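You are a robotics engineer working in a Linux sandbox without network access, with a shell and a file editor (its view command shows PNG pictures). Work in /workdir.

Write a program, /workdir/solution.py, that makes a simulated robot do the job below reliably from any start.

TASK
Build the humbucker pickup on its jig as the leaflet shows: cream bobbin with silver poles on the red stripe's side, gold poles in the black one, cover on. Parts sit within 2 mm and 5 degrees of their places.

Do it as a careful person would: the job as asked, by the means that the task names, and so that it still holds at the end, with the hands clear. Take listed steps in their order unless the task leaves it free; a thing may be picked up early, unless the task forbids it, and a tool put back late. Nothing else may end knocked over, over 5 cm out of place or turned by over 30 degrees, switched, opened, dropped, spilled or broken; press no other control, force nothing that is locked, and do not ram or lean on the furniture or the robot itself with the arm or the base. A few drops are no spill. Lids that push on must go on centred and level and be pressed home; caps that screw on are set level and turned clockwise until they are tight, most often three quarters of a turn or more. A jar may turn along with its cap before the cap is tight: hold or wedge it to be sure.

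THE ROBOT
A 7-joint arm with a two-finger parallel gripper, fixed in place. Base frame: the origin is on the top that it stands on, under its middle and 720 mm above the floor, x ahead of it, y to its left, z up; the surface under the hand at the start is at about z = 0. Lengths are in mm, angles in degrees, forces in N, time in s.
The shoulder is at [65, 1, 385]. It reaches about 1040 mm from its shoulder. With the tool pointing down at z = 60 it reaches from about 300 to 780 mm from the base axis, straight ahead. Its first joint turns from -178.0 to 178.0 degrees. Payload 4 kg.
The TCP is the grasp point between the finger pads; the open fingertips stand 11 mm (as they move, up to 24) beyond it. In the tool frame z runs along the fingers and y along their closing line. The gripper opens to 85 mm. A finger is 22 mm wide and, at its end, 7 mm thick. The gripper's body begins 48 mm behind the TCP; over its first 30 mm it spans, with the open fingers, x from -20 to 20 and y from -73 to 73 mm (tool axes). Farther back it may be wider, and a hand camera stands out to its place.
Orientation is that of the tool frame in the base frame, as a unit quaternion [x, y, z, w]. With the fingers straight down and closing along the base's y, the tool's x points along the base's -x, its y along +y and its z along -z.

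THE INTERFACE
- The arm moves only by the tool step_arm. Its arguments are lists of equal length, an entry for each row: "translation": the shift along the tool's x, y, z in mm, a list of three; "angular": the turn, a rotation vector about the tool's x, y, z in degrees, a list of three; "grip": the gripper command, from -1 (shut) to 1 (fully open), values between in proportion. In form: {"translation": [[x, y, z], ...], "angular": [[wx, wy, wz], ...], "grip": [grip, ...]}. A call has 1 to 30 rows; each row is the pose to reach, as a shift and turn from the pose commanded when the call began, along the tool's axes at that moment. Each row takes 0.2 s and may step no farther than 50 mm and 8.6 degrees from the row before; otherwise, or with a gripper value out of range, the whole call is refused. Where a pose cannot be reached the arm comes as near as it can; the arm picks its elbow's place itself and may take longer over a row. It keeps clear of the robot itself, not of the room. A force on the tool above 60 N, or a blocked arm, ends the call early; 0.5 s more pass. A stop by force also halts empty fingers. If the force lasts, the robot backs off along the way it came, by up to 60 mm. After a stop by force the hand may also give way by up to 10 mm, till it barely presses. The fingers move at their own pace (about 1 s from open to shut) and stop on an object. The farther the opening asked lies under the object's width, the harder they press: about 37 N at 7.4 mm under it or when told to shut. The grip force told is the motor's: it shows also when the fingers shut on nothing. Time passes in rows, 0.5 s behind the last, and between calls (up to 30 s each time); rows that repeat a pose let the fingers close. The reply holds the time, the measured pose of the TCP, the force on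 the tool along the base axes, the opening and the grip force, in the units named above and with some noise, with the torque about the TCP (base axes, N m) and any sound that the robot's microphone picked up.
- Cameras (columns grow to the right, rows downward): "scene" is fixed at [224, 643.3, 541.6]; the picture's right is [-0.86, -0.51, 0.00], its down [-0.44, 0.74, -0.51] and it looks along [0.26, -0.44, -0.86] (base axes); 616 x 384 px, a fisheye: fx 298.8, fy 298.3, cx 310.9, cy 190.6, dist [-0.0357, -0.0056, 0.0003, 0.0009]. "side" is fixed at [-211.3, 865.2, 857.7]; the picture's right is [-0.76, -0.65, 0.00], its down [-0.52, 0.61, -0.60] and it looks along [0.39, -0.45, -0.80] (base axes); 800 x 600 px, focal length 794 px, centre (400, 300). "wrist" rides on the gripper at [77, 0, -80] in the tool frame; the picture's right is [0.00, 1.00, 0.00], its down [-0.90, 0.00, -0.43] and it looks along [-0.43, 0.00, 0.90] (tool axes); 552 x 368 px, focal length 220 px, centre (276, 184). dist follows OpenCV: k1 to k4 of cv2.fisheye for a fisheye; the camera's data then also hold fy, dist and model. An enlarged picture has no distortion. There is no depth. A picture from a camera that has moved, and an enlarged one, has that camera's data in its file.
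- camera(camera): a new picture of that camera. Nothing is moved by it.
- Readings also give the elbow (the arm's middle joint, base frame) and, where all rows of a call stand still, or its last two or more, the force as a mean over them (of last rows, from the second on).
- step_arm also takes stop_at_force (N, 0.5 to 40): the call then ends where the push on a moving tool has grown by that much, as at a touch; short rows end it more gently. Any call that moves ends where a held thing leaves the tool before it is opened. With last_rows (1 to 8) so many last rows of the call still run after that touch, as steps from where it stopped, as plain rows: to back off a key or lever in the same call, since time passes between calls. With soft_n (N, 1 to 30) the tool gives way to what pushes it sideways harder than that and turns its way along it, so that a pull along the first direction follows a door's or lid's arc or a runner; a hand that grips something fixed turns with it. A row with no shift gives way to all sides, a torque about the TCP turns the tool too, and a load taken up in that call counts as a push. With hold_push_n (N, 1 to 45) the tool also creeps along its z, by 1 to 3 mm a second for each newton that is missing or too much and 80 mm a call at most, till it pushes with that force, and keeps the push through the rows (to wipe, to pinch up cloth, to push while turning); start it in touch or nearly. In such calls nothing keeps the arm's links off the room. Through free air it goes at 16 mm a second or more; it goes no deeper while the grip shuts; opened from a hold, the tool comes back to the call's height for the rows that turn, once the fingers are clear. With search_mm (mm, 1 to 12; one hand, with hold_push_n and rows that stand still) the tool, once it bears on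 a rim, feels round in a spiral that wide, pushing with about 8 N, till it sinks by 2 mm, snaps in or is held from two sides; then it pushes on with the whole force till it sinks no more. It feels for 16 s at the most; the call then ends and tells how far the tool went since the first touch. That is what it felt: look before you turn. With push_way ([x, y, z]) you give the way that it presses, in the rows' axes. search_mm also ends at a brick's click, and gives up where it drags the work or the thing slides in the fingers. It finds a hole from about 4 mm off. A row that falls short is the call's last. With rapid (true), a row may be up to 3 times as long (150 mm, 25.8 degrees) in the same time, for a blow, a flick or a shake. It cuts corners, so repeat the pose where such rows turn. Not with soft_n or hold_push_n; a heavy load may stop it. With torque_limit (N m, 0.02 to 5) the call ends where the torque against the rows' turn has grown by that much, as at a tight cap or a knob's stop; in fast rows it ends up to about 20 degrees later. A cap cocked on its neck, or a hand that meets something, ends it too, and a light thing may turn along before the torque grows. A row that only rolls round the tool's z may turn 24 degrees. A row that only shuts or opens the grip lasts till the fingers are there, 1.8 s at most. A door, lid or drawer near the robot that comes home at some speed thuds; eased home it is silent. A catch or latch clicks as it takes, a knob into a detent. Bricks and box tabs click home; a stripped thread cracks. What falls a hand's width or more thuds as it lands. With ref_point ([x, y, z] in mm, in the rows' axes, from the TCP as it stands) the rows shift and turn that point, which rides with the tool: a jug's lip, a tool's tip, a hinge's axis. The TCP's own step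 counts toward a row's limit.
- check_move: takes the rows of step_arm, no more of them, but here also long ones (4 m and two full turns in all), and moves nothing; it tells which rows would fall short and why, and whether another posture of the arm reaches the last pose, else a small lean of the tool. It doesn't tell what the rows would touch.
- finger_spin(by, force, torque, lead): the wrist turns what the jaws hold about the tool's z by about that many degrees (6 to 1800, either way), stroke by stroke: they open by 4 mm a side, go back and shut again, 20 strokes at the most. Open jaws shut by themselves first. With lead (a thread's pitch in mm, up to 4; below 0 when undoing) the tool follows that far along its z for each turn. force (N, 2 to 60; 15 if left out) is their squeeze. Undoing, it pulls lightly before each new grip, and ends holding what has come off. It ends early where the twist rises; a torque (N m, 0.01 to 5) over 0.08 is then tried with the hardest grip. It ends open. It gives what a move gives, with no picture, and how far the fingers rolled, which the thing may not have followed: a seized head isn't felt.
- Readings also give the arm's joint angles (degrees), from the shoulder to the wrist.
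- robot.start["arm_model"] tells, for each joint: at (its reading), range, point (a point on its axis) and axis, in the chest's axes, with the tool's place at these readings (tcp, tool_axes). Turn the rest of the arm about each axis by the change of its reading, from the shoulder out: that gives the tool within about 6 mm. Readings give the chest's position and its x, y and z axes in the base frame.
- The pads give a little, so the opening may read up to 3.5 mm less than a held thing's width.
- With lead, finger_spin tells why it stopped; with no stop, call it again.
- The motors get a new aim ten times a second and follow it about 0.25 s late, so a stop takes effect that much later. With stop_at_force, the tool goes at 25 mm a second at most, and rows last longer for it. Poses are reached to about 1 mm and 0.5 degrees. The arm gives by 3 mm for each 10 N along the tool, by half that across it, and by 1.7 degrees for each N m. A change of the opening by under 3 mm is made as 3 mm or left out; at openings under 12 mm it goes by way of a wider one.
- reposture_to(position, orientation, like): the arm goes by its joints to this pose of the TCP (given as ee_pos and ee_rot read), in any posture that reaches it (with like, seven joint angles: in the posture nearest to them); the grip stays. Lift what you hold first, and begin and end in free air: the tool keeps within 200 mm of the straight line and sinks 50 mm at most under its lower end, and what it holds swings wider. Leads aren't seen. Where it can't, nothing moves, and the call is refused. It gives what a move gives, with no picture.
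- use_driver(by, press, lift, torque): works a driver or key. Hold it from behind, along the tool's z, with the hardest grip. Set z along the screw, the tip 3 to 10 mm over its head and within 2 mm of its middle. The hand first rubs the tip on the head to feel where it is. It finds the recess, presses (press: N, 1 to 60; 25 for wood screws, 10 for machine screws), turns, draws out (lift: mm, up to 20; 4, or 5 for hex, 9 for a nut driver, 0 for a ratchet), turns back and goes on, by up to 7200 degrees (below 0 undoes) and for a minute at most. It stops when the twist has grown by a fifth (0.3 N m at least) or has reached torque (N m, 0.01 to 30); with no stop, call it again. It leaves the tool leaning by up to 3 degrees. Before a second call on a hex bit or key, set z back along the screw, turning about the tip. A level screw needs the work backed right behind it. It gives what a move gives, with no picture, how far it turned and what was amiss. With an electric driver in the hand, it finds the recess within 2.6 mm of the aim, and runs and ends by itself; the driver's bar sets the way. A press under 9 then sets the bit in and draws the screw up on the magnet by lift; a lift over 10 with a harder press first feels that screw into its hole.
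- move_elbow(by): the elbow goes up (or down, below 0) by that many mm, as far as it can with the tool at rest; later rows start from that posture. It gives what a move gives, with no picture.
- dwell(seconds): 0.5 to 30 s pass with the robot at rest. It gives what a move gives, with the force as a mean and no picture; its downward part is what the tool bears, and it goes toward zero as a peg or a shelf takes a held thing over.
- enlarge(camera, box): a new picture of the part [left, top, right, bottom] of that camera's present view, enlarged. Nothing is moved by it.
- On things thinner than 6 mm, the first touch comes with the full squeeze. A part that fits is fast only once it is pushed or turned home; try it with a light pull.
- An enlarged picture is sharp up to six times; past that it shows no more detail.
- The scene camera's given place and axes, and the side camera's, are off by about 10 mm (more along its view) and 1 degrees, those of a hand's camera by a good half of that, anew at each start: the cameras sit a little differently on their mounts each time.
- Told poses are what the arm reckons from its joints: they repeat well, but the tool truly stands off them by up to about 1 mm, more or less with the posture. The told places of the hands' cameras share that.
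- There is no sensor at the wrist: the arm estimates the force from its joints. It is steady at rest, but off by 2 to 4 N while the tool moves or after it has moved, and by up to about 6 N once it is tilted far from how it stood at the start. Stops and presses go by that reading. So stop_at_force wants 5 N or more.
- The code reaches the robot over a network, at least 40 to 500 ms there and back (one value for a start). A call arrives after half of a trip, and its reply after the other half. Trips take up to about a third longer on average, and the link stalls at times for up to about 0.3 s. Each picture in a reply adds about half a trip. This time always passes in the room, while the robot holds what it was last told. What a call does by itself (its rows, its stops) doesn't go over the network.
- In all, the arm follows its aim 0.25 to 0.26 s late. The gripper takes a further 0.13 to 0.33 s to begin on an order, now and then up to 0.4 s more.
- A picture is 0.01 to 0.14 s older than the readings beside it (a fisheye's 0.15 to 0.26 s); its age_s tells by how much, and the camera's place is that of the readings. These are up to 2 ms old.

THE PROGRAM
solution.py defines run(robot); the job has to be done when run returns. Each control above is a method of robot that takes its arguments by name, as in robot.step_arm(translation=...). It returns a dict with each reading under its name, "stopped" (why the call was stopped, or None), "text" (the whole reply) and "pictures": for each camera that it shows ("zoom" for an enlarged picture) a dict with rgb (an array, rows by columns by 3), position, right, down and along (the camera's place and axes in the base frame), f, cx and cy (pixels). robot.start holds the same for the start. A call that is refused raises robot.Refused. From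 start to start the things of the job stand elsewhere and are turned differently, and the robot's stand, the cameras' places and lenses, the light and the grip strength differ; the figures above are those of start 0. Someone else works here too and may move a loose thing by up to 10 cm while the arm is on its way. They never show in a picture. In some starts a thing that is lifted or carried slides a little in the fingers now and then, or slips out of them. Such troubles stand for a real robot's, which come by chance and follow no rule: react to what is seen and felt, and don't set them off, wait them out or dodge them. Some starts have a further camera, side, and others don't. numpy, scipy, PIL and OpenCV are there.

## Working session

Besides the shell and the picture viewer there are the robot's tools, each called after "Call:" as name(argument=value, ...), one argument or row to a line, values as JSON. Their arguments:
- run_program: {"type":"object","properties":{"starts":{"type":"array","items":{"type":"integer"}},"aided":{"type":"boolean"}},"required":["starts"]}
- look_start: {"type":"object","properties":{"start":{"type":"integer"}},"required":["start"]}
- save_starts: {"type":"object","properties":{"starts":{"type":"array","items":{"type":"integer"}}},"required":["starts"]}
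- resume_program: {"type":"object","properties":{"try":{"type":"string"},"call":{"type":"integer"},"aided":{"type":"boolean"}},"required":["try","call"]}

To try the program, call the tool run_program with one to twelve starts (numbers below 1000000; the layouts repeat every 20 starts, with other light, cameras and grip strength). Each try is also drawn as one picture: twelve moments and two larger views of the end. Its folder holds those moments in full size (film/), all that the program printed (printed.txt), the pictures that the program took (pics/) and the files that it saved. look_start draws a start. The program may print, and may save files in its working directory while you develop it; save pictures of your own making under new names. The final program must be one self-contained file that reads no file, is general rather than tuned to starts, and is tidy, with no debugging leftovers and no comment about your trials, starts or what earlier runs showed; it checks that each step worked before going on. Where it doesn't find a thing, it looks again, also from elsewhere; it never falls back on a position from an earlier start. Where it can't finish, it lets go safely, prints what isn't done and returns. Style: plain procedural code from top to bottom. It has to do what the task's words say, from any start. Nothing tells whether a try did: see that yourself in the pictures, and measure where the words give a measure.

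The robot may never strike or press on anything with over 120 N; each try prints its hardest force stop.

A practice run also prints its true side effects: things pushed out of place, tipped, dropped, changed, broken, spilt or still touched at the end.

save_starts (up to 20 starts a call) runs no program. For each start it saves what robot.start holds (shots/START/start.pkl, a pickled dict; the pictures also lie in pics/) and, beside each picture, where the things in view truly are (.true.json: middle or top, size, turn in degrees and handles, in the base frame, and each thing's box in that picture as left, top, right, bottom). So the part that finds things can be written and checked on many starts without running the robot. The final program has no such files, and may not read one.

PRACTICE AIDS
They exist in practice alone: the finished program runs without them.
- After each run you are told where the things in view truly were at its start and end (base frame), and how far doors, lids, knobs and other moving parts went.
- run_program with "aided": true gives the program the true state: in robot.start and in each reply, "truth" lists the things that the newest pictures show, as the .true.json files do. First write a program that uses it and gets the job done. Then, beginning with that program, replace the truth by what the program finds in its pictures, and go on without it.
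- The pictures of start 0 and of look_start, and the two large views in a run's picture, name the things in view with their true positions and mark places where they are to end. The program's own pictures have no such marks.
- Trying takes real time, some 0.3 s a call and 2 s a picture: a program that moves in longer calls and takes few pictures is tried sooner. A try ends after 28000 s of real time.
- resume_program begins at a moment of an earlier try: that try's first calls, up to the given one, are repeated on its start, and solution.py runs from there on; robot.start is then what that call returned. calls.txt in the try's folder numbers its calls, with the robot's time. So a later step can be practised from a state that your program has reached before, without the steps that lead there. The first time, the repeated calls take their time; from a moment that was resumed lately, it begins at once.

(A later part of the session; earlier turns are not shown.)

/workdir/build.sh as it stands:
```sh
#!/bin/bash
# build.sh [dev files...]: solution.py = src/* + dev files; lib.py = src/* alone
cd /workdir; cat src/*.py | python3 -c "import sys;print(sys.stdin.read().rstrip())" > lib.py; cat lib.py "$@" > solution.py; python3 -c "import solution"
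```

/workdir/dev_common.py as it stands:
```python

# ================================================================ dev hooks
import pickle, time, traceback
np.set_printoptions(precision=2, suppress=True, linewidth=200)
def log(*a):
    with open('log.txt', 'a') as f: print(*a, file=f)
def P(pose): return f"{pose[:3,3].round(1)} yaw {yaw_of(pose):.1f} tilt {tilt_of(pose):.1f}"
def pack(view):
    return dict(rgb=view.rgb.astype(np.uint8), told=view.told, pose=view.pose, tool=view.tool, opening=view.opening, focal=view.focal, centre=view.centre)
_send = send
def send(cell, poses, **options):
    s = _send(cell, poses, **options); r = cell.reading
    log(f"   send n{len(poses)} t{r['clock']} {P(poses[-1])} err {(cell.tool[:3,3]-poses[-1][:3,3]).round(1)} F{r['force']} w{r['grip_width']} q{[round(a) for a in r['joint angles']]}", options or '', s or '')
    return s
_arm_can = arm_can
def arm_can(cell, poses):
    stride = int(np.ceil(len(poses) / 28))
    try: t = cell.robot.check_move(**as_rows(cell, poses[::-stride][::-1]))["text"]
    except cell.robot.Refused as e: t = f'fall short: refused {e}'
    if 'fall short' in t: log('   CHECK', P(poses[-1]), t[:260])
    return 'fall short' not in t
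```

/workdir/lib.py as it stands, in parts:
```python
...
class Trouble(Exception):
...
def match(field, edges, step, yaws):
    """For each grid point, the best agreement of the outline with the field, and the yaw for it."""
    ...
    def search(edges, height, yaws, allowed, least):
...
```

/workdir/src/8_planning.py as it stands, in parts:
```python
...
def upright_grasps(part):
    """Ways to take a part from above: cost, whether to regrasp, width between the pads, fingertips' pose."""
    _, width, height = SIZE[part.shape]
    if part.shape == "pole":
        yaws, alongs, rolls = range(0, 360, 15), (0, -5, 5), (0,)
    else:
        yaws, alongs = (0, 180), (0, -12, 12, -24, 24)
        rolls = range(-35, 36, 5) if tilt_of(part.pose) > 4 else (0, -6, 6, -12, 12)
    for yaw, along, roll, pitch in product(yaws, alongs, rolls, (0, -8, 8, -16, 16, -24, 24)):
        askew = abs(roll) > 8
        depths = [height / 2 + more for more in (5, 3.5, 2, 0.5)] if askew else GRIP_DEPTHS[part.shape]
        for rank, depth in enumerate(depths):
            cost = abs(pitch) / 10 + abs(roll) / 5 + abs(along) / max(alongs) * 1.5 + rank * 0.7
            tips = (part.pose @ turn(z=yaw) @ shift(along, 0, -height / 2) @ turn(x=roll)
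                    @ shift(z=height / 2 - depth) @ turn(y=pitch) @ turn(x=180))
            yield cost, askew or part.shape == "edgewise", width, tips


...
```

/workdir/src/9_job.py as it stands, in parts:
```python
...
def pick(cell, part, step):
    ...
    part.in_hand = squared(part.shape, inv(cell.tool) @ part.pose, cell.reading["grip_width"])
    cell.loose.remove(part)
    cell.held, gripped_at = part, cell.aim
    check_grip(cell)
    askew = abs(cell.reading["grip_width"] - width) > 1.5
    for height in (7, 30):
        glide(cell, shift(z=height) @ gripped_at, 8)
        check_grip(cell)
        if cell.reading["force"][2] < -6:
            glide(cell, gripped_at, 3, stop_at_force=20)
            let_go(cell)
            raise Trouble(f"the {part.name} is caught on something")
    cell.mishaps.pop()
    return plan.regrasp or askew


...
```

```bash
cd /workdir && for s in 703 707 708 711; do echo == $s; grep "DROP\|DONE\|^! \|confirmed\|Error\|Trouble\|    plan {'cost': [0-9.]*, 'regrasp\|> survey\|loose baseplate\|line " runs/031_start$s/log.txt | cut -c1-170 | tail -48; done
```

```text
== 703
> survey t46.2
    loose baseplate q0.62 [ 80.3 254.7  21.1] yaw -89.7 tilt 0.0 | off truth [ 0.3 -0.3 -5.4] yaw -90.0 tilt 0
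    plan {'cost': 0.9, 'regrasp': False, 'span': 45.8, 'opening': 55.8} goal [ 80.2 257.7  36.4] yaw 90.3 tilt 8.0
    confirmed baseplate q0.62 [ 80.5 255.4  21.1] yaw -90.1 tilt 0.0 | off truth [ 0.5  0.4 -5.4] yaw -90.0 tilt 0
DROP 0 at [ 70.8 -22.2  67.9] yaw 180.0 tilt 8.1 w 38.0
 > survey t142.2
    loose baseplate q0.82 [101.2 316.1  23.3] yaw -88.6 tilt 0.0 | off truth [ 0.2  0.1 -4.2] yaw -88.0 tilt 3
    plan {'cost': 0.2, 'regrasp': False, 'span': 45.8, 'opening': 55.8} goal [101.2 316.1  38.8] yaw 91.4 tilt 0.0
    confirmed baseplate q0.82 [101.4 315.6  23.3] yaw -88.1 tilt 0.0 | off truth [ 0.4 -0.4 -4.2] yaw -88.0 tilt 3
DONE 0
    plan {'cost': 0.2, 'regrasp': False, 'span': 45.8, 'opening': 55.8} goal [130.3 420.6  47.9] yaw 90.0 tilt 0.0
    confirmed baseplate q0.71 [130.8 420.4  32.4] yaw -89.8 tilt 0.0 | off truth [ 0.8  0.4 -5.2] yaw -90.0 tilt 0
DROP 1 at [ 79.2 -23.3  67.7] yaw -180.0 tilt 0.0 w 37.7
 > survey t281.9
    loose baseplate q0.87 [ 93.2 316.2  23.3] yaw -86.8 tilt 0.0 | off truth [ 0.2  0.2 -4.2] yaw -87.0 tilt 3
    plan {'cost': 0.0, 'regrasp': False, 'span': 45.8, 'opening': 55.8} goal [ 93.2 316.2  38.8] yaw 93.2 tilt 0.0
    confirmed baseplate q0.87 [ 93.6 316.   23.3] yaw -86.8 tilt 0.0 | off truth [ 0.6 -0.  -4.2] yaw -87.0 tilt 3
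DONE 1
    plan {'cost': 0.2, 'regrasp': False, 'span': 45.8, 'opening': 55.8} goal [130.6 420.4  47.9] yaw 90.1 tilt 0.0
    confirmed baseplate q0.70 [130.5 420.3  32.4] yaw -90.1 tilt 0.0 | off truth [ 0.5  0.3 -5.2] yaw -90.0 tilt 0
DROP 2 at [103.6 -31.1  66.7] yaw 179.8 tilt 0.2 w 37.7
 > survey t522.7
    loose baseplate q0.84 [ 92.5 294.3  21.1] yaw -91.1 tilt 0.0 | off truth [ 0.5  0.3 -5.4] yaw -91.0 tilt 3
    plan {'cost': 0.8, 'regrasp': False, 'span': 45.8, 'opening': 55.8} goal [ 92.7 306.3  36.6] yaw 88.9 tilt 0.0
    confirmed baseplate q0.84 [ 92.2 293.2  21.1] yaw -91.4 tilt 0.0 | off truth [ 0.2 -0.8 -5.4] yaw -91.0 tilt 3
DONE 2
    plan {'cost': 0.2, 'regrasp': False, 'span': 45.8, 'opening': 55.8} goal [130.3 420.1  47.9] yaw 89.8 tilt 0.0
    confirmed baseplate q0.69 [131.  420.1  32.4] yaw -90.1 tilt 0.0 | off truth [ 1.   0.1 -5.2] yaw -90.0 tilt 0
DROP 3 at [ 67.5 -20.6  67.6] yaw 179.9 tilt 0.0 w 37.7
 > survey t727.2
    loose baseplate q0.84 [ 96.5 331.   26.8] yaw -87.8 tilt 17.3 | off truth [ 1.9  1.  -4.6] yaw -88.0 tilt 15
    loose baseplate q0.83 [ 96.5 330.7  26.5] yaw -87.8 tilt 15.2 | off truth [ 1.9  0.7 -5. ] yaw -88.0 tilt 15
    plan {'cost': 0.2, 'regrasp': False, 'span': 45.8, 'opening': 55.8} goal [ 92.4 330.5  41.4] yaw 92.2 tilt 15.2
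    confirmed baseplate q0.83 [ 96.1 330.6  26.5] yaw -87.7 tilt 15.2 | off truth [ 1.5  0.7 -5. ] yaw -88.0 tilt 15
DONE 3
    plan {'cost': 0.2, 'regrasp': False, 'span': 45.8, 'opening': 55.8} goal [130.6 420.1  47.9] yaw 90.0 tilt 0.0
    confirmed baseplate q0.70 [130.5 420.   32.4] yaw -90.0 tilt 0.0 | off truth [ 0.5 -0.  -5.2] yaw -90.0 tilt 0
DROP 4 at [114.7 -34.6  66.8] yaw 180.0 tilt 0.3 w 37.7
 > survey t975.1
    loose baseplate q0.79 [ 92.1 283.7  21.1] yaw 87.4 tilt 0.0 | off truth [ 0.1  0.7 -5.4] yaw -92.0 tilt 0
    plan {'cost': 1.7, 'regrasp': False, 'span': 45.8, 'opening': 55.8} goal [ 92.1 283.7  40.2] yaw 87.4 tilt 0.0
    confirmed baseplate q0.79 [ 92.5 283.6  21.1] yaw 87.4 tilt 0.0 | off truth [ 0.5  0.6 -5.4] yaw -92.0 tilt 0
! try_step: the baseplate is not in the fingers
    loose baseplate q0.83 [ 92.4 283.7  21.1] yaw 87.6 tilt 0.0 | off truth [ 0.4 -0.3 -5.4] yaw -92.0 tilt 0
    plan {'cost': 1.7, 'regrasp': False, 'span': 45.8, 'opening': 55.8} goal [ 93.4 307.7  36.6] yaw 87.6 tilt 0.0
    confirmed baseplate q0.83 [ 92.4 283.5  21.1] yaw 87.5 tilt 0.0 | off truth [ 0.4 -0.5 -5.4] yaw -92.0 tilt 0
DONE 4
== 707
> survey t35.6
    loose baseplate q0.93 [179.6 305.   21.1] yaw -90.0 tilt 0.0 | off truth [-0.4 -0.  -5.4] yaw -90.0 tilt 0
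    plan {'cost': 0.2, 'regrasp': False, 'span': 45.8, 'opening': 55.8} goal [179.6 305.   36.6] yaw 90.0 tilt 0.0
    confirmed baseplate q0.93 [179.9 304.9  21.1] yaw -90.0 tilt 0.0 | off truth [-0.1 -0.1 -5.4] yaw -90.0 tilt 0
DROP 0 at [ 91.4 -27.7  67.4] yaw -180.0 tilt 0.0 w 37.4
 > survey t110.0
    loose baseplate q0.95 [190.1 351.4  21.1] yaw -84.9 tilt 0.0 | off truth [ 0.1 -0.6 -6.4] yaw -85.0 tilt 3
    plan {'cost': 0.9, 'regrasp': False, 'span': 45.8, 'opening': 55.8} goal [189.  363.4  36.6] yaw 95.1 tilt 0.0
    confirmed baseplate q0.95 [190.  350.9  21.1] yaw -84.9 tilt 0.0 | off truth [ 0.  -1.1 -6.4] yaw -85.0 tilt 3
DONE 0
    plan {'cost': 0.2, 'regrasp': False, 'span': 45.8, 'opening': 55.8} goal [229.7 470.1  47.9] yaw 90.0 tilt 0.0
    confirmed baseplate q0.67 [229.7 470.4  32.4] yaw -90.1 tilt 0.0 | off truth [-0.3  0.4 -5.2] yaw -90.0 tilt 0
DROP 1 at [ 77.2 -23.1  67.6] yaw -179.8 tilt 0.1 w 38.2
 > survey t226.3
    loose baseplate q0.84 [196.2 353.2  21.1] yaw -90.2 tilt 0.0 | off truth [-0.8  0.2 -6.4] yaw -90.0 tilt 3
    plan {'cost': 0.0, 'regrasp': False, 'span': 45.8, 'opening': 55.8} goal [196.2 353.2  36.6] yaw 89.8 tilt 0.0
    confirmed baseplate q0.84 [196.  352.7  21.1] yaw -90.2 tilt 0.0 | off truth [-1.  -0.3 -6.4] yaw -90.0 tilt 3
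DONE 1
    plan {'cost': 0.2, 'regrasp': False, 'span': 45.8, 'opening': 55.8} goal [229.6 469.9  47.9] yaw 89.9 tilt 0.0
    confirmed baseplate q0.70 [229.5 470.3  32.4] yaw -90.0 tilt 0.0 | off truth [-0.5  0.3 -5.2] yaw -90.0 tilt 0
DROP 2 at [ 71.7 -21.8  67.7] yaw 179.9 tilt 0.1 w 38.2
 > survey t418.5
    loose baseplate q0.83 [193.8 373.   23.3] yaw -85.8 tilt 0.0 | off truth [-0.2  0.  -4.2] yaw -86.0 tilt 3
    plan {'cost': 0.2, 'regrasp': False, 'span': 45.8, 'opening': 55.8} goal [193.8 373.   38.8] yaw 94.2 tilt 0.0
    confirmed baseplate q0.83 [194.1 372.7  23.3] yaw -85.8 tilt 0.0 | off truth [ 0.1 -0.3 -4.2] yaw -86.0 tilt 3
DONE 2
    plan {'cost': 0.2, 'regrasp': False, 'span': 45.8, 'opening': 55.8} goal [229.8 469.8  47.9] yaw 90.0 tilt 0.0
    confirmed baseplate q0.73 [229.4 469.8  32.4] yaw -89.9 tilt 0.0 | off truth [-0.6 -0.2 -5.2] yaw -90.0 tilt 0
DROP 3 at [ 38.7 -10.9  67.6] yaw 179.9 tilt 0.0 w 38.2
  File "solution.py", line 1927, in run
  File "solution.py", line 1784, in build
  File "solution.py", line 1864, in g
  File "solution.py", line 1765, in clear_up
AttributeError: 'NoneType' object has no attribute 'shape'
== 708
> survey t46.2
    loose baseplate q0.86 [307.7  52.9  21.1] yaw -134.9 tilt 0.0 | off truth [-0.3 -0.1 -5.4] yaw -135.0 tilt 0
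    plan {'cost': 0.9, 'regrasp': False, 'span': 45.8, 'opening': 55.8} goal [309.8  55.   36.4] yaw 45.1 tilt 8.0
    confirmed baseplate q0.86 [308.1  53.   21.1] yaw -134.9 tilt 0.0 | off truth [ 0.1 -0.  -5.4] yaw -135.0 tilt 0
! pick: the baseplate is caught on something
  File "solution.py", line 1914, in run
  File "solution.py", line 1864, in g
  File "solution.py", line 1627, in pick
    raise Trouble(f"the {part.name} is caught on something")
<run_path>.Trouble: the baseplate is caught on something
== 711
> survey t40.7
    loose baseplate q0.89 [180.  254.   21.1] yaw -90.1 tilt 0.0 | off truth [ 0.  -1.  -5.4] yaw -90.0 tilt 0
    plan {'cost': 0.4, 'regrasp': False, 'span': 45.8, 'opening': 55.8} goal [180.  254.   36.6] yaw 89.9 tilt 0.0
    confirmed baseplate q0.89 [179.7 254.4  21.1] yaw -90.0 tilt 0.0 | off truth [-0.3 -0.6 -5.4] yaw -90.0 tilt 0
DROP 0 at [27.3 -8.5 68.1] yaw 179.9 tilt 0.1 w 38.0
  File "solution.py", line 1927, in run
  File "solution.py", line 1784, in build
  File "solution.py", line 1864, in g
  File "solution.py", line 1765, in clear_up
AttributeError: 'NoneType' object has no attribute 'shape'
```

```bash
cd /workdir && awk '/> pick/{p=1} p' runs/031_start708/log.txt | grep -v "snap #\|     fit " | cut -c1-230 | head -16; echo; awk '/DROP 4/{q=1} q&&/> pick/{p=1} /> clear_up/{p=0} p' runs/031_start703/log.txt | grep -v "snap #\|     fit " | cut -c1-200 | head -26
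```

```text
> pick t88.4 baseplate baseplate
   send n4 t110.0 [ 282.5 -103.2  185. ] yaw -45.0 tilt 0.0 err [-0.8  0.7 -0.2] F[-1.1, -0.5, -1.6] w56.4 q[-33, 18, -10, 140, 8, 22, -29]  
   send n20 t115.5 [309.8  55.   70.4] yaw 45.1 tilt 8.0 err [-1.   0.1  0.5] F[0.7, 0.1, -1.6] w56.4 q[10, 44, -9, 136, 50, 13, -22]  
    plan {'cost': 0.9, 'regrasp': False, 'span': 45.8, 'opening': 55.8} goal [309.8  55.   36.4] yaw 45.1 tilt 8.0
 > confirm t115.5 baseplate
    confirmed baseplate q0.86 [308.1  53.   21.1] yaw -134.9 tilt 0.0 | off truth [ 0.1 -0.  -5.4] yaw -135.0 tilt 0
   send n2 t116.9 [310.2  55.1  70.4] yaw 45.1 tilt 8.0 err [ 0.5 -0.2  0.7] F[0.3, -0.5, -0.5] w56.4 q[10, 44, -9, 135, 50, 13, -22]  
   send n13 t120.2 [310.2  55.1  36.4] yaw 45.1 tilt 8.0 err [ 0.2  0.1 -0. ] F[0.8, 0.4, -1.1] w56.4 q[18, 50, 1, 135, 53, 4, -25] {'stop_at_force': 7} 
   send n4 t122.2 [310.2  55.1  36.4] yaw 45.1 tilt 8.0 err [0.3 0.2 0.3] F[0.6, 0.3, -0.8] w45.6 q[18, 50, 1, 135, 53, 4, -25]  
   send n2 t123.3 [310.3  55.2  43.5] yaw 45.1 tilt 8.1 err [-0.1 -0.1 -0.1] F[0.1, -0.4, -6.1] w45.6 q[16, 49, -1, 135, 52, 6, -24]  
   send n4 t124.8 [310.3  55.2  36.5] yaw 45.1 tilt 8.1 err [ 0.  -0.4  0.2] F[1.3, -0.4, -1.8] w45.6 q[18, 50, 1, 135, 53, 4, -25] {'stop_at_force': 20} 
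 > let_go t124.8
   send n4 t126.7 [310.3  55.1  36.5] yaw 45.1 tilt 8.1 err [-0.1 -0.3  0.2] F[1.0, -0.1, -1.4] w52.1 q[18, 50, 1, 135, 53, 4, -25]  
   send n7 t128.7 [310.3  55.   81.5] yaw 45.1 tilt 8.1 err [-0.6  0.3  0.4] F[-0.2, 1.6, -1.6] w52.1 q[8, 42, -13, 135, 50, 16, -22]  
! pick: the baseplate is caught on something
Traceback (most recent call last):

 > pick t1080.9 baseplate baseplate
   send n4 t1109.5 [272.1 689.9 191.3] yaw 179.6 tilt 12.0 err [-0.1  0.   0.5] F[0.3, 0.5, -1.4] w55.9 q[71, 59, -5, 51, 5, 58, 104]  
   send n23 t1117.3 [ 92.1 283.7  74.2] yaw 87.4 tilt 0.0 err [ 0.8 -0.   0.1] F[-0.2, 0.2, -0.5] w55.9 q[83, 42, 0, 137, -2, 1, 6]  
    plan {'cost': 1.7, 'regrasp': False, 'span': 45.8, 'opening': 55.8} goal [ 92.1 283.7  40.2] yaw 87.4 tilt 0.0
  > confirm t1117.3 baseplate
    confirmed baseplate q0.79 [ 92.5 283.6  21.1] yaw 87.4 tilt 0.0 | off truth [ 0.5  0.6 -5.4] yaw -92.0 tilt 0
   send n2 t1118.5 [ 92.5 283.6  74.2] yaw 87.4 tilt 0.0 err [0.4 0.1 0.1] F[0.0, 0.3, -0.4] w55.9 q[83, 42, 0, 137, -2, 1, 6]  
   send n13 t1121.8 [ 92.5 283.6  40.2] yaw 87.4 tilt 0.0 err [0.3 0.2 0.7] F[-0.3, -0.2, 0.3] w55.9 q[83, 49, 0, 137, -2, -6, 6] {'stop_at_force': 7} 
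   send n4 t1123.8 [ 92.5 283.6  40.3] yaw 87.4 tilt 0.0 err [-0.   0.4  3.1] F[-0.2, -0.3, 5.9] w38.5 q[83, 48, 0, 137, -2, -5, 6]  
 ! pick: the baseplate is not in the fingers
! try_step: the baseplate is not in the fingers
 > pick t1138.1 baseplate baseplate
   send n4 t1142.7 [ 51.6 354.  135. ] yaw -0.1 tilt 0.1 err [ 0.4  0.3 -0.2] F[0.3, 0.8, -0.5] w56.4 q[102, 34, 15, 124, -21, 24, -70]  
   send n19 t1147.9 [ 93.4 307.7  70.6] yaw 87.6 tilt 0.0 err [ 0.4 -0.5 -0.6] F[0.1, 0.3, -0.3] w56.4 q[82, 43, -2, 133, 16, 5, -11]  
    plan {'cost': 1.7, 'regrasp': False, 'span': 45.8, 'opening': 55.8} goal [ 93.4 307.7  36.6] yaw 87.6 tilt 0.0
  > confirm t1147.9 baseplate
    confirmed baseplate q0.83 [ 92.4 283.5  21.1] yaw 87.5 tilt 0.0 | off truth [ 0.4 -0.5 -5.4] yaw -92.0 tilt 0
   send n2 t1149.2 [ 93.4 307.5  70.6] yaw 87.5 tilt 0.0 err [ 0.4 -0.1 -0.4] F[0.2, 0.1, -0.1] w56.4 q[82, 43, -2, 133, 16, 5, -11]  
   send n13 t1152.5 [ 93.4 307.5  36.6] yaw 87.5 tilt 0.0 err [ 0.4 -0.2  0.2] F[-0.8, -0.9, 1.0] w56.4 q[84, 49, 0, 132, 16, -1, -11] {'stop_at_force': 7} 
   send n4 t1154.5 [ 93.5 307.4  36.6] yaw 87.5 tilt 0.0 err [ 0.3 -0.   0.4] F[-0.3, -0.9, 1.1] w45.5 q[84, 49, 0, 132, 15, -1, -12]  
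   send n2 t1155.5 [ 93.5 307.4  43.7] yaw 87.5 tilt 0.0 err [0.3 0.3 0.5] F[-1.2, 0.7, -1.4] w45.5 q[84, 48, 0, 133, 15, 0, -11]  
   send n4 t1157.0 [ 93.5 307.4  66.7] yaw 87.5 tilt 0.0 err [-0.   0.4 -0.3] F[0.0, 0.8, -2.4] w45.5 q[82, 44, -2, 133, 15, 4, -11]  
 > insert t1157.0 baseplate
   send n11 t1160.0 [130.6 444.   71. ] yaw 90.0 tilt 0.2 err [ 0.  -0.1  0. ] F[0.1, 0.1, -1.9] w45.5 q[75, 49, -9, 106, 15, 26, -4]  
    plan {'cost': 0.0, 'yaw': 180.0, 'play': -3.0} goal [130.6 444.   45.3] yaw 90.0 tilt 0.2
  > measure_in_hand t1160.0
```

```bash
cd /workdir && cat > t30.py <<'EOF'
# force readings during the two lift stages of every pick in dev logs
import re, glob, numpy as np
vals=[]
for f in sorted(glob.glob('runs/0[12][0-9]_*/log.txt')+glob.glob('runs/03*/log.txt')):
    L=open(f).read().split('\n')
    for i,l in enumerate(L):
        if re.match(r' *> (insert|set_down)', l):
            prev=[x for x in L[max(0,i-4):i] if x.startswith('   send')]
            if len(prev)>=3 and 'try_step' not in ''.join(L[i-4:i]) and 'clear_up' not in ''.join(L[i-4:i]):
                F=[eval(re.search(r'F(\[[^\]]*\])',x).group(1))[2] for x in prev[-3:]]
                tilt=float(re.search(r'tilt ([\d.]+)',prev[-1]).group(1))
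                vals.append((min(F[1:]),F,tilt,f,l.strip()))
vals.sort(key=lambda v:v[0])
print(len(vals), np.percentile([v[0] for v in vals],[0.5,2,10,50,90]))
for v in vals[:14]: print(v[1:])
EOF
python3 t30.py; grep -l "caught" runs/*/printed.txt runs/*/log.txt
```

```text
1062 [-4.4695 -3.678  -2.6    -1.1     0.2   ]
([-0.2, 2.8, -11.1], 19.9, 'runs/019_start310/log.txt', '> set_down t165.6')
([3.0, -5.1, -2.3], 1.3, 'runs/022_start225/log.txt', '> set_down t230.7')
([-0.9, -4.4, -5.0], 45.0, 'runs/020_start310/log.txt', '> set_down t1619.0')
([-1.7, -1.7, -5.0], 0.0, 'runs/027_start623/log.txt', '> insert t571.5 gold pole')
([-0.4, -1.9, -4.6], 13.1, 'runs/020_start310/log.txt', '> insert t289.8 cream bobbin')
([-1.1, -4.0, -4.5], 15.3, 'runs/020_start310/log.txt', '> insert t192.8 baseplate')
([-1.2, -3.6, -4.4], 15.3, 'runs/031_start703/log.txt', '> insert t925.4 baseplate')
([0.4, -1.7, -4.2], 31.9, 'runs/020_start310/log.txt', '> set_down t1777.0')
([-0.2, -0.9, -4.2], 0.0, 'runs/027_start509/log.txt', '> insert t112.0 baseplate')
([-1.0, -4.1, -4.1], 50.1, 'runs/020_start310/log.txt', '> set_down t2011.2')
([0.8, -4.1, -4.1], 50.0, 'runs/022_start212/log.txt', '> set_down t582.6')
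([-2.0, -4.1, -1.7], 50.0, 'runs/022_start219/log.txt', '> set_down t463.8')
([2.9, 1.6, -4.0], 50.0, 'runs/013_start15/log.txt', '> set_down t326.6')
([-0.4, -0.3, -4.0], 8.0, 'runs/018_start206/log.txt', '> insert t524.0 gold pole')
runs/031_start708/log.txt
```

```bash
cd /workdir && python3 - <<'EOF'
p='src/9_job.py'
s=open(p).read()
old='cell.reading["force"][2] < -6:'
assert old in s
s=s.replace(old,'cell.reading["force"][2] < -7.5:')
open(p,'w').write(s)
p='src/8_planning.py'
s=open(p).read()
old="""            cost = abs(pitch) / 10 + abs(roll) / 5 + abs(along) / max(alongs) * 1.5 + rank * 0.7
"""
new="""            bite = depth - width / 2 * abs(np.sin(np.radians(roll)))
            cost = (abs(pitch) / 10 + abs(roll) / 5 + abs(along) / max(alongs) * 1.5 + rank * 0.7
                    + 3 * max(0, 3.2 - bite))
"""
assert old in s
s=s.replace(old,new)
open(p,'w').write(s)
EOF
./build.sh dev_common.py dev_job.py
```

```text
(no output)
```

Call:
run_program(
  starts=[715,701],
  aided=true,
)

```text
start 715: the program ran to its end; ended at 1166 s after 825 calls; force stops 0; side effects: none; picture: runs/032_start715/film.png
truly, at the start (base frame, mm): brass baseplate middle [18.0, -272.0, 25.0], turned 135.0 degrees; wound cream bobbin middle [-127.0, -288.0, 16.0], turned 19.0 degrees; wound black bobbin middle [-76.0, -332.0, 16.0], turned -152.0 degrees; silver pole piece middle [340.0, -490.0, 10.0], turned -90.0 degrees; silver pole piece middle [312.0, -498.0, 9.0], turned -113.0 degrees; silver pole piece middle [122.0, -327.0, 19.0], turned 55.0 degrees; silver pole piece middle [20.0, -338.0, 19.0], turned -103.0 degrees; gold pole piece middle [276.0, -571.0, 23.0], turned 135.0 degrees; gold pole piece middle [244.0, -668.0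, 5.0], turned 45.0 degrees; gold pole piece middle [150.0, -247.0, 10.0], turned -10.0 degrees; gold pole piece middle [131.0, -295.0, 10.0], turned 156.0 degrees; black pickup cover middle [76.0, -540.0, 17.0], turned -66.0 degrees; pickup jig middle [99.0, -424.0, 24.0], turned 135.0 degrees; pickup parts board middle [92.0, -431.0, 9.0], turned 135.0 degrees
truly, at the end (base frame, mm): brass baseplate middle [99.0, -424.0, 36.0], turned 135.0 degrees; wound cream bobbin middle [108.0, -417.0, 39.0], turned 135.0 degrees; wound black bobbin middle [92.0, -432.0, 39.0], turned -45.0 degrees; silver pole piece middle [114.0, -423.0, 42.0], turned -107.0 degrees; silver pole piece middle [88.0, -396.0, 42.0], turned -152.0 degrees; silver pole piece middle [128.0, -437.0, 42.0], turned 152.0 degrees; silver pole piece middle [101.0, -410.0, 42.0], turned -91.0 degrees; gold pole piece middle [112.0, -452.0, 42.0], turned -136.0 degrees; gold pole piece middle [72.0, -412.0, 42.0], turned 0.0 degrees; gold pole piece middle [99.0, -439.0, 42.0], turned -30.0 degrees; gold pole piece middle [85.0, -425.0, 42.0], turned 154.0 degrees; black pickup cover middle [101.0, -425.0, 41.0], turned -45.0 degrees; pickup jig middle [99.0, -425.0, 24.0], turned 135.0 degrees; pickup parts board middle [92.0, -432.0, 9.0], turned 135.0 degrees; pickup leaflet middle [-100.0, -602.0, 133.0], turned 139.0 degrees
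The pickup is built.

start 701: the program ran to its end; ended at 694 s after 370 calls; force stops 0; side effects: none; picture: runs/032_start701/film.png
truly, at the start (base frame, mm): brass baseplate middle [541.0, 371.0, 25.0], turned 45.0 degrees; wound cream bobbin middle [562.0, 467.0, 16.0], turned 133.0 degrees; wound black bobbin middle [443.0, 433.0, 16.0], turned 166.0 degrees; silver pole piece middle [337.0, 8.0, 10.0], turned -150.0 degrees; silver pole piece middle [314.0, 78.0, 10.0], turned 106.0 degrees; silver pole piece middle [434.0, 233.0, 19.0], turned -113.0 degrees; silver pole piece middle [541.0, 255.0, 10.0], turned -24.0 degrees; gold pole piece middle [160.0, 189.0, 19.0], turned 27.0 degrees; gold pole piece middle [300.0, 230.0, 19.0], turned -81.0 degrees; gold pole piece middle [322.0, 134.0, 23.0], turned 45.0 degrees; gold pole piece middle [421.0, 198.0, 19.0], turned 179.0 degrees; black pickup cover middle [233.0, 279.0, 17.0], turned 65.0 degrees
truly, at the end (base frame, mm): brass baseplate middle [389.0, 290.0, 36.0], turned 45.0 degrees; wound cream bobbin middle [397.0, 282.0, 39.0], turned -135.0 degrees; wound black bobbin middle [381.0, 298.0, 39.0], turned -135.0 degrees; silver pole piece middle [390.0, 276.0, 42.0], turned -103.0 degrees; silver pole piece middle [417.0, 303.0, 42.0], turned -160.0 degrees; silver pole piece middle [376.0, 262.0, 42.0], turned -175.0 degrees; silver pole piece middle [403.0, 289.0, 42.0], turned 3.0 degrees; gold pole piece middle [388.0, 305.0, 42.0], turned 8.0 degrees; gold pole piece middle [361.0, 278.0, 42.0], turned -1.0 degrees; gold pole piece middle [375.0, 292.0, 42.0], turned 60.0 degrees; gold pole piece middle [402.0, 318.0, 42.0], turned -169.0 degrees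; black pickup cover middle [389.0, 290.0, 41.0], turned 45.0 degrees; pickup jig middle [389.0, 290.0, 24.0], turned 45.0 degrees; pickup parts board middle [382.0, 297.0, 9.0], turned 45.0 degrees; pickup leaflet middle [171.0, 457.0, 133.0], turned 50.0 degrees; blue flannel middle [581.0, 693.0, 17.0], its own corners [[550.0, 621.0, 1.0], [652.0, 661.0, 2.0], [633.0, 778.0, 7.0], [472.0, 689.0, 3.0]], 30% lying open
The pickup is built.
```

```bash
cd /workdir && for s in 715 701; do echo == $s; awk '/> pick.*cover/{p=1} p' runs/032_start$s/log.txt | grep -v "snap #" | sed 's/ q\[[^]]*\]//' | cut -c1-200 | head -70; done
```

```text
== 715
 > pick t1078.2 cover cover
   send n4 t1081.4 [ 121.  -445.4  124.5] yaw -45.1 tilt 0.2 err [-0.1 -0.3 -0.4] F[0.4, 0.9, 0.4] w58.4  
   send n8 t1084.5 [  77.2 -540.    71. ] yaw -66.1 tilt 0.0 err [-0.   0.8 -0. ] F[1.3, -1.1, 1.3] w58.4  
    plan {'cost': 0.0, 'regrasp': False, 'span': 48.3, 'opening': 58.3} goal [  77.2 -540.    37. ] yaw -66.1 tilt 0.0
  > confirm t1084.5 cover
     fit cover #[214] q0.94 moved [ 0.35 -0.29  0.    0.    0.    0.02]
    confirmed cover q0.84 [  77.1 -540.4   25. ] yaw -66.1 tilt 0.0 | off truth [1.1 0.6 0. ] yaw -66.0 tilt 0
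   send n2 t1085.9 [  77.1 -540.4   71. ] yaw -66.1 tilt 0.0 err [-0.5 -0.  -0.1] F[1.5, -1.0, 1.3] w58.4  
   send n13 t1089.2 [  77.1 -540.4   37. ] yaw -66.1 tilt 0.0 err [-0.3  0.4 -0. ] F[1.1, -0.7, 1.5] w58.4 {'stop_at_force': 7} 
   send n4 t1091.5 [  77.1 -540.3   37. ] yaw -66.2 tilt 0.0 err [-0.3  0.2  0.3] F[1.3, -0.9, 1.7] w48.5  
   send n2 t1092.6 [  77.  -540.3   44.1] yaw -66.1 tilt 0.0 err [ 0.8  0.2 -0.3] F[0.9, -1.0, 0.6] w48.5  
   send n4 t1094.1 [  77.  -540.3   67.1] yaw -66.1 tilt 0.0 err [ 0.3 -0.  -0.3] F[1.2, 0.1, -0.1] w48.5  
 > insert t1094.1 cover
   send n10 t1097.0 [  99.9 -423.8   88.9] yaw -45.1 tilt 0.1 err [-0.2  0.   0.2] F[0.9, -1.0, 0.3] w48.5  
    plan {'cost': 0.0, 'yaw': 180.0, 'play': -3.0} goal [  99.9 -423.8   57.9] yaw -45.1 tilt 0.1
  > measure_in_hand t1097.0
     fit cover #[215] q0.77 moved [-1.9  -0.    0.93  0.2   0.16 -0.32]
    in hand True [-1.5   0.   11.37  0.2  -0.07  0.32] cover q0.84 [ 100.3 -423.9   76.7] yaw -45.7 tilt 0.5 | off truth [ 0.4  0.1 -0.3] yaw -46.0 tilt 1
  > fit_jig t1097.0
     fit assembly #[216] q0.00 moved [0.12 0.08 0.   0.   0.   0.27]
     fit assembly #[216] q0.00 moved [0.35 0.03 0.   0.   0.   0.19]
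     fit assembly #[216] q0.00 moved [-0.53  0.02  0.    0.    0.    0.16]
     fit jig #[216] q0.95 moved [-0.04 -0.04 -0.44  0.04 -0.02 -0.08]
     fit bobbin #[216] q0.00 moved [ 0.  0.  0.  0.  0. -0.]
     fit bobbin #[216] q0.00 moved [-0.  0.  0.  0.  0. -0.]
    jig True [ 100. -424.    0.] yaw 135.2 tilt 0.0  | off truth [ 1.  1. -0.] yaw 135.0 tilt 0
  > lower_in t1097.0
   send n2 t1099.0 [ 101.1 -425.1   88. ] yaw -44.5 tilt 0.2 err [-0.2  0.7 -0.3] F[-0.2, -1.0, 0.3] w48.5  
   send n3 t1100.3 [ 101.1 -425.1   78. ] yaw -44.5 tilt 0.2 err [-0.4  0.1 -0.6] F[0.7, 0.0, 0.7] w48.5  
   send n19 t1102.5 [ 101.1 -425.1   57. ] yaw -44.5 tilt 0.2 err [-0.5 -0.2 17.1] F[0.6, 1.1, 2.1] w48.5 {'stop_at_force': 8} stopped in row 8: the force on the tool changed by as much as was asked; 
    lowered False  play -3.0 off [ 0.23  0.51 14.14]
   send n4 t1104.0 [ 100.6 -425.3   88. ] yaw -44.7 tilt 0.4 err [ 0.6  0.1 -0.6] F[0.3, 0.7, 0.6] w48.5  
  > measure_in_hand t1104.0
     fit cover #[217] q0.80 moved [ 0.07 -0.    0.17  0.11 -0.15  0.  ]
    in hand True [-1.42  0.01 11.21  0.32  0.08  0.32] cover q0.84 [ 101.7 -425.2   75. ] yaw -44.9 tilt 0.3 | off truth [ 0.7 -0.2  0. ] yaw -45.0 tilt 0
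  > fit_jig t1104.0
     fit assembly #[218] q0.00 moved [-0.    0.13  0.    0.    0.    0.02]
     fit assembly #[218] q0.00 moved [0.38 0.14 0.   0.   0.   0.08]
     fit assembly #[218] q0.00 moved [-0.63  0.07  0.    0.    0.   -0.09]
     fit jig #[218] q0.95 moved [ 0.01 -0.03 -0.46  0.01 -0.03 -0.07]
     fit bobbin #[218] q0.00 moved [-0.  0.  0.  0.  0.  0.]
     fit bobbin #[218] q0.00 moved [-0.  0.  0.  0.  0.  0.]
    jig True [  99.9 -424.1    0. ] yaw 135.2 tilt 0.0  | off truth [ 0.9  0.9 -0. ] yaw 135.0 tilt 0
  > lower_in t1104.0
   send n2 t1105.8 [ 101.  -425.1   87.8] yaw -44.5 tilt 0.3 err [ 0.1 -0.1 -0.4] F[0.3, 0.7, 0.6] w48.5  
   send n3 t1107.1 [ 101.  -425.1   77.8] yaw -44.5 tilt 0.3 err [-0.1  0.4  0.4] F[0.1, 0.6, 1.6] w48.5  
   send n19 t1109.3 [ 101.  -425.1   56.8] yaw -44.5 tilt 0.3 err [ 0.   0.4 17. ] F[0.7, 1.0, 2.7] w48.5 {'stop_at_force': 8} stopped in row 8: the force on the tool changed by as much as was asked; 
    lowered False  play -3.0 off [ 0.27 -0.32 14.  ]
   send n4 t1110.8 [ 101.  -424.7   87.8] yaw -44.2 tilt 0.3 err [-0.1 -0.2  0.3] F[0.5, 0.4, 0.0] w48.5  
  > measure_in_hand t1110.8
     fit cover #[219] q0.79 moved [ 0.05  0.    0.05  0.03  0.22 -0.  ]
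    in hand True [-1.37  0.01 11.15  0.35 -0.14  0.33] cover q0.84 [ 101.4 -425.1   75.6] yaw -44.5 tilt 0.3 | off truth [ 0.4 -0.1 -0.4] yaw -44.0 tilt 0
  > fit_jig t1110.8
     fit assembly #[220] q0.00 moved [-0.08  0.25  0.    0.    0.    0.06]
     fit assembly #[220] q0.00 moved [-0.02  0.25  0.    0.    0.    0.11]
     fit assembly #[220] q0.00 moved [-0.77  0.19  0.    0.    0.   -0.07]
     fit jig #[220] q0.95 moved [-0.01 -0.09 -0.69  0.04  0.02 -0.11]
     fit bobbin #[220] q0.00 moved [ 0.  0.  0.  0.  0. -0.]
     fit bobbin #[220] q0.00 moved [ 0. -0.  0.  0.  0. -0.]
    jig True [  99.8 -424.4    0. ] yaw 135.2 tilt 0.0  | off truth [ 0.8  0.6 -0. ] yaw 135.0 tilt 0
  > lower_in t1110.8
   send n2 t1112.7 [ 100.3 -424.8   87.8] yaw -44.4 tilt 0.4 err [ 0.6 -0.1 -0.1] F[0.8, 0.2, 0.1] w48.5  
   send n3 t1114.0 [ 100.3 -424.8   77.8] yaw -44.4 tilt 0.4 err [ 0.  -0.1 -0.2] F[0.9, -0.5, 0.9] w48.5  
   send n19 t1116.2 [ 100.3 -424.8   56.8] yaw -44.4 tilt 0.4 err [ 0.2  0.2 16.2] F[1.0, -0.2, 0.9] w48.5 {'stop_at_force': 8} stopped in row 8: the force on the tool changed by as much as was asked;
    lowered False  play -3.0 off [-0.01 -0.22 13.25]
   send n4 t1117.7 [ 100.5 -424.6   87.8] yaw -44.7 tilt 0.6 err [-0.2  0.1  0.3] F[0.6, -0.4, 0.5] w48.5  
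  > measure_in_hand t1117.7
     fit cover #[221] q0.82 moved [ 0.03  0.03  0.02 -0.04  0.41 -0.01]
    in hand True [-1.34 -0.03 11.13  0.31 -0.55  0.33] cover q0.84 [ 100.7 -424.7   75.7] yaw -45.1 tilt 0.5 | off truth [ 0.7  0.3 -0.3] yaw -45.0 tilt 1
  > fit_jig t1117.7
== 701
 > pick t637.7 cover cover
   send n4 t641.4 [369.  203.8 124.8] yaw 135.2 tilt 0.1 err [ 0.1 -0.1 -0.3] F[-1.5, 1.0, 0.6] w58.7  
   send n22 t649.0 [232.8 279.3  71. ] yaw 64.7 tilt 0.0 err [ 0.2 -0.6 -0.1] F[-3.3, 1.5, 0.1] w58.7  
    plan {'cost': 0.2, 'regrasp': False, 'span': 48.3, 'opening': 58.3} goal [232.8 279.3  37. ] yaw 64.7 tilt 0.0
  > confirm t649.0 cover
     fit cover #[90] q0.89 moved [ 0.06  0.22  0.    0.    0.   -0.  ]
    confirmed cover q0.88 [232.7 279.4  25. ] yaw 64.7 tilt 0.0 | off truth [-0.3  0.4  0. ] yaw 65.0 tilt 0
   send n2 t651.0 [232.7 279.4  71. ] yaw 64.7 tilt 0.0 err [ 0.3  0.3 -0.2] F[-3.4, 1.7, 0.2] w58.7  
   send n13 t654.5 [232.7 279.4  37. ] yaw 64.7 tilt 0.0 err [ 0.3  0.2 -0.1] F[-2.2, 1.8, 1.9] w58.7 {'stop_at_force': 7} 
   send n4 t656.7 [232.7 279.5  37. ] yaw 64.7 tilt 0.0 err [0.2 0.1 0.2] F[-2.0, 1.7, 2.0] w48.4  
   send n2 t658.1 [232.7 279.5  44. ] yaw 64.7 tilt 0.0 err [0.1 0.  0.3] F[-2.5, 0.9, 0.0] w48.4  
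   send n4 t659.9 [232.7 279.5  67. ] yaw 64.7 tilt 0.0 err [ 0.8  0.  -0. ] F[-2.1, -0.1, -1.1] w48.4  
 > insert t659.9 cover
   send n12 t663.8 [389.4 290.4  88.8] yaw 45.0 tilt 0.1 err [0.1 0.1 0.2] F[-2.2, -0.6, 0.3] w48.4  
    plan {'cost': 0.0, 'yaw': 0.0, 'play': -3.0} goal [389.4 290.4  57.8] yaw 45.0 tilt 0.1
  > measure_in_hand t663.8
     fit cover #[91] q0.69 moved [-0.35  0.05  0.14 -0.03  0.1   0.21]
    in hand True [-0.6  -0.05 12.06 -0.03 -0.16 -0.21] cover q0.88 [388.8 290.4  76.6] yaw 45.3 tilt 0.1 | off truth [-0.2  0.4 -0.4] yaw 45.0 tilt 0
  > fit_jig t663.8
     fit assembly #[92] q0.00 moved [-1.28  0.18  0.    0.    0.   -0.13]
     fit assembly #[92] q0.00 moved [ 0.7   0.17  0.    0.    0.   -0.1 ]
     fit assembly #[92] q0.00 moved [-0.08  0.17  0.    0.    0.   -0.14]
     fit jig #[92] q0.96 moved [-0.03 -0.05 -0.54  0.09 -0.01  0.08]
     fit bobbin #[92] q0.00 moved [ 0.  0.  0.  0.  0. -0.]
     fit bobbin #[92] q0.00 moved [ 0.  0.  0.  0.  0. -0.]
    jig True [388.2 289.4   0. ] yaw 44.9 tilt 0.0  | off truth [-0.8 -0.6  0. ] yaw 45.0 tilt 0
  > lower_in t663.8
   send n2 t666.9 [388.7 289.8  88.7] yaw 44.7 tilt 0.2 err [-0.2 -0.4  0.3] F[-2.2, -1.0, 0.5] w48.4  
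   send n4 t668.6 [388.7 289.8  78.7] yaw 44.7 tilt 0.2 err [-0.3  0.   0.1] F[-1.7, 0.3, -1.3] w48.4  
   send n19 t673.4 [388.7 289.8  57.7] yaw 44.7 tilt 0.2 err [0.7 0.3 2.9] F[-1.4, -0.5, 5.4] w48.4 {'stop_at_force': 8} 
    lowered True  play -3.0 off [ 0.73 -0.29 -0.06]
  > let_go t673.4
   send n4 t676.1 [388.8 289.8  58.1] yaw 44.7 tilt 0.2 err [0.6 0.3 2.6] F[-2.0, 0.2, 1.2] w54.8  
   send n7 t678.4 [388.9 289.9 103.5] yaw 44.7 tilt 0.1 err [ 0.   0.3 -0.4] F[-1.5, 0.8, -0.8] w54.8  
 > fit_jig t678.4
     fit assembly #[93] q0.81 moved [ 1.24 -0.22  0.    0.    0.    0.05]
     fit jig #[93] q0.96 moved [-0.57 -0.05 -0.43  0.03 -0.14  0.05]
     fit bobbin #[93] q0.00 moved [-0.  0.  0.  0.  0.  0.]
     fit bobbin #[93] q0.00 moved [0. 0. 0. 0. 0. 0.]
    jig True [389.3 290.1   0. ] yaw 44.9 tilt 0.0  | off truth [0.3 0.1 0. ] yaw 45.0 tilt 0
 > seen_at_seat t678.4 cover
     fit cover #[94] q0.76 moved [-0.02  0.13  0.01 -0.2  -0.09 -0.24]
    at seat [-0.02  0.13  0.01 -0.2  -0.09 -0.24] cover q0.76 [389.2 290.2  48.6] yaw 44.7 tilt 0.2 | off truth [ 0.2  0.2 -0.4] yaw 45.0 tilt 0
 > examine t678.4 cover
   send n4 t682.3 [388.9 289.9 103.4] yaw 44.7 tilt 0.1 err [-0.1  0.1 -0.6] F[-1.6, 0.8, -0.8] w84.7  
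  > look_at_jig t682.3
   send n16 t687.0 [302.3 269.  125. ] yaw -45.1 tilt 0.0 err [ 0.2  0.2 -0.9] F[-2.3, -0.6, 0.0] w84.7  
    plan {'cost': 0.1} goal [302.3 269.  125. ] yaw -45.1 tilt 0.0
   send n6 t690.4 [410.7 377.  125. ] yaw -45.1 tilt 0.0 err [ 0.  -0.5 -0.1] F[-1.1, 1.7, -0.5] w84.7  
    plan {'cost': 0.1} goal [410.7 377.  125. ] yaw -45.1 tilt 0.0
   > fit_jig t690.4
     fit assembly #[95, 96] q0.00 moved [-0.21  0.08  0.    0.    0.   -0.02]
     fit assembly #[95, 96] q0.00 moved [ 1.78  0.08  0.    0.    0.   -0.02]
     fit assembly #[95, 96] q0.00 moved [-2.19  0.09  0.    0.    0.   -0.  ]
     fit jig #[95, 96] q0.94 moved [ 0.27 -0.05 -0.14 -0.49  0.26  0.1 ]
     fit bobbin #[95, 96] q0.00 moved [ 0. -0.  0.  0.  0. -0.]
     fit bobbin #[95, 96] q0.00 moved [-0. -0.  0.  0.  0. -0.]
    jig True [389.1 290.    0. ] yaw 44.9 tilt 0.0  | off truth [0.1 0.  0. ] yaw 45.0 tilt 0
  > seen_at_seat t690.4 cover
     fit cover #[95, 96] q0.77 moved [ 0.07 -0.06 -0.09  0.49 -0.03 -0.19]
    at seat [ 0.07 -0.06 -0.09  0.49 -0.03 -0.19] cover q0.77 [389.2 290.   48.5] yaw 44.7 tilt 0.5 | off truth [ 0.1  0.1 -0.5] yaw 45.0 tilt 0
   send n4 t693.9 [410.7 376.9 180. ] yaw -45.1 tilt 0.0 err [ 0.   0.4 -0.2] F[-0.8, 1.3, -0.2] w84.7  
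END t 693.9 cpu 47 built 12 shots 97
```

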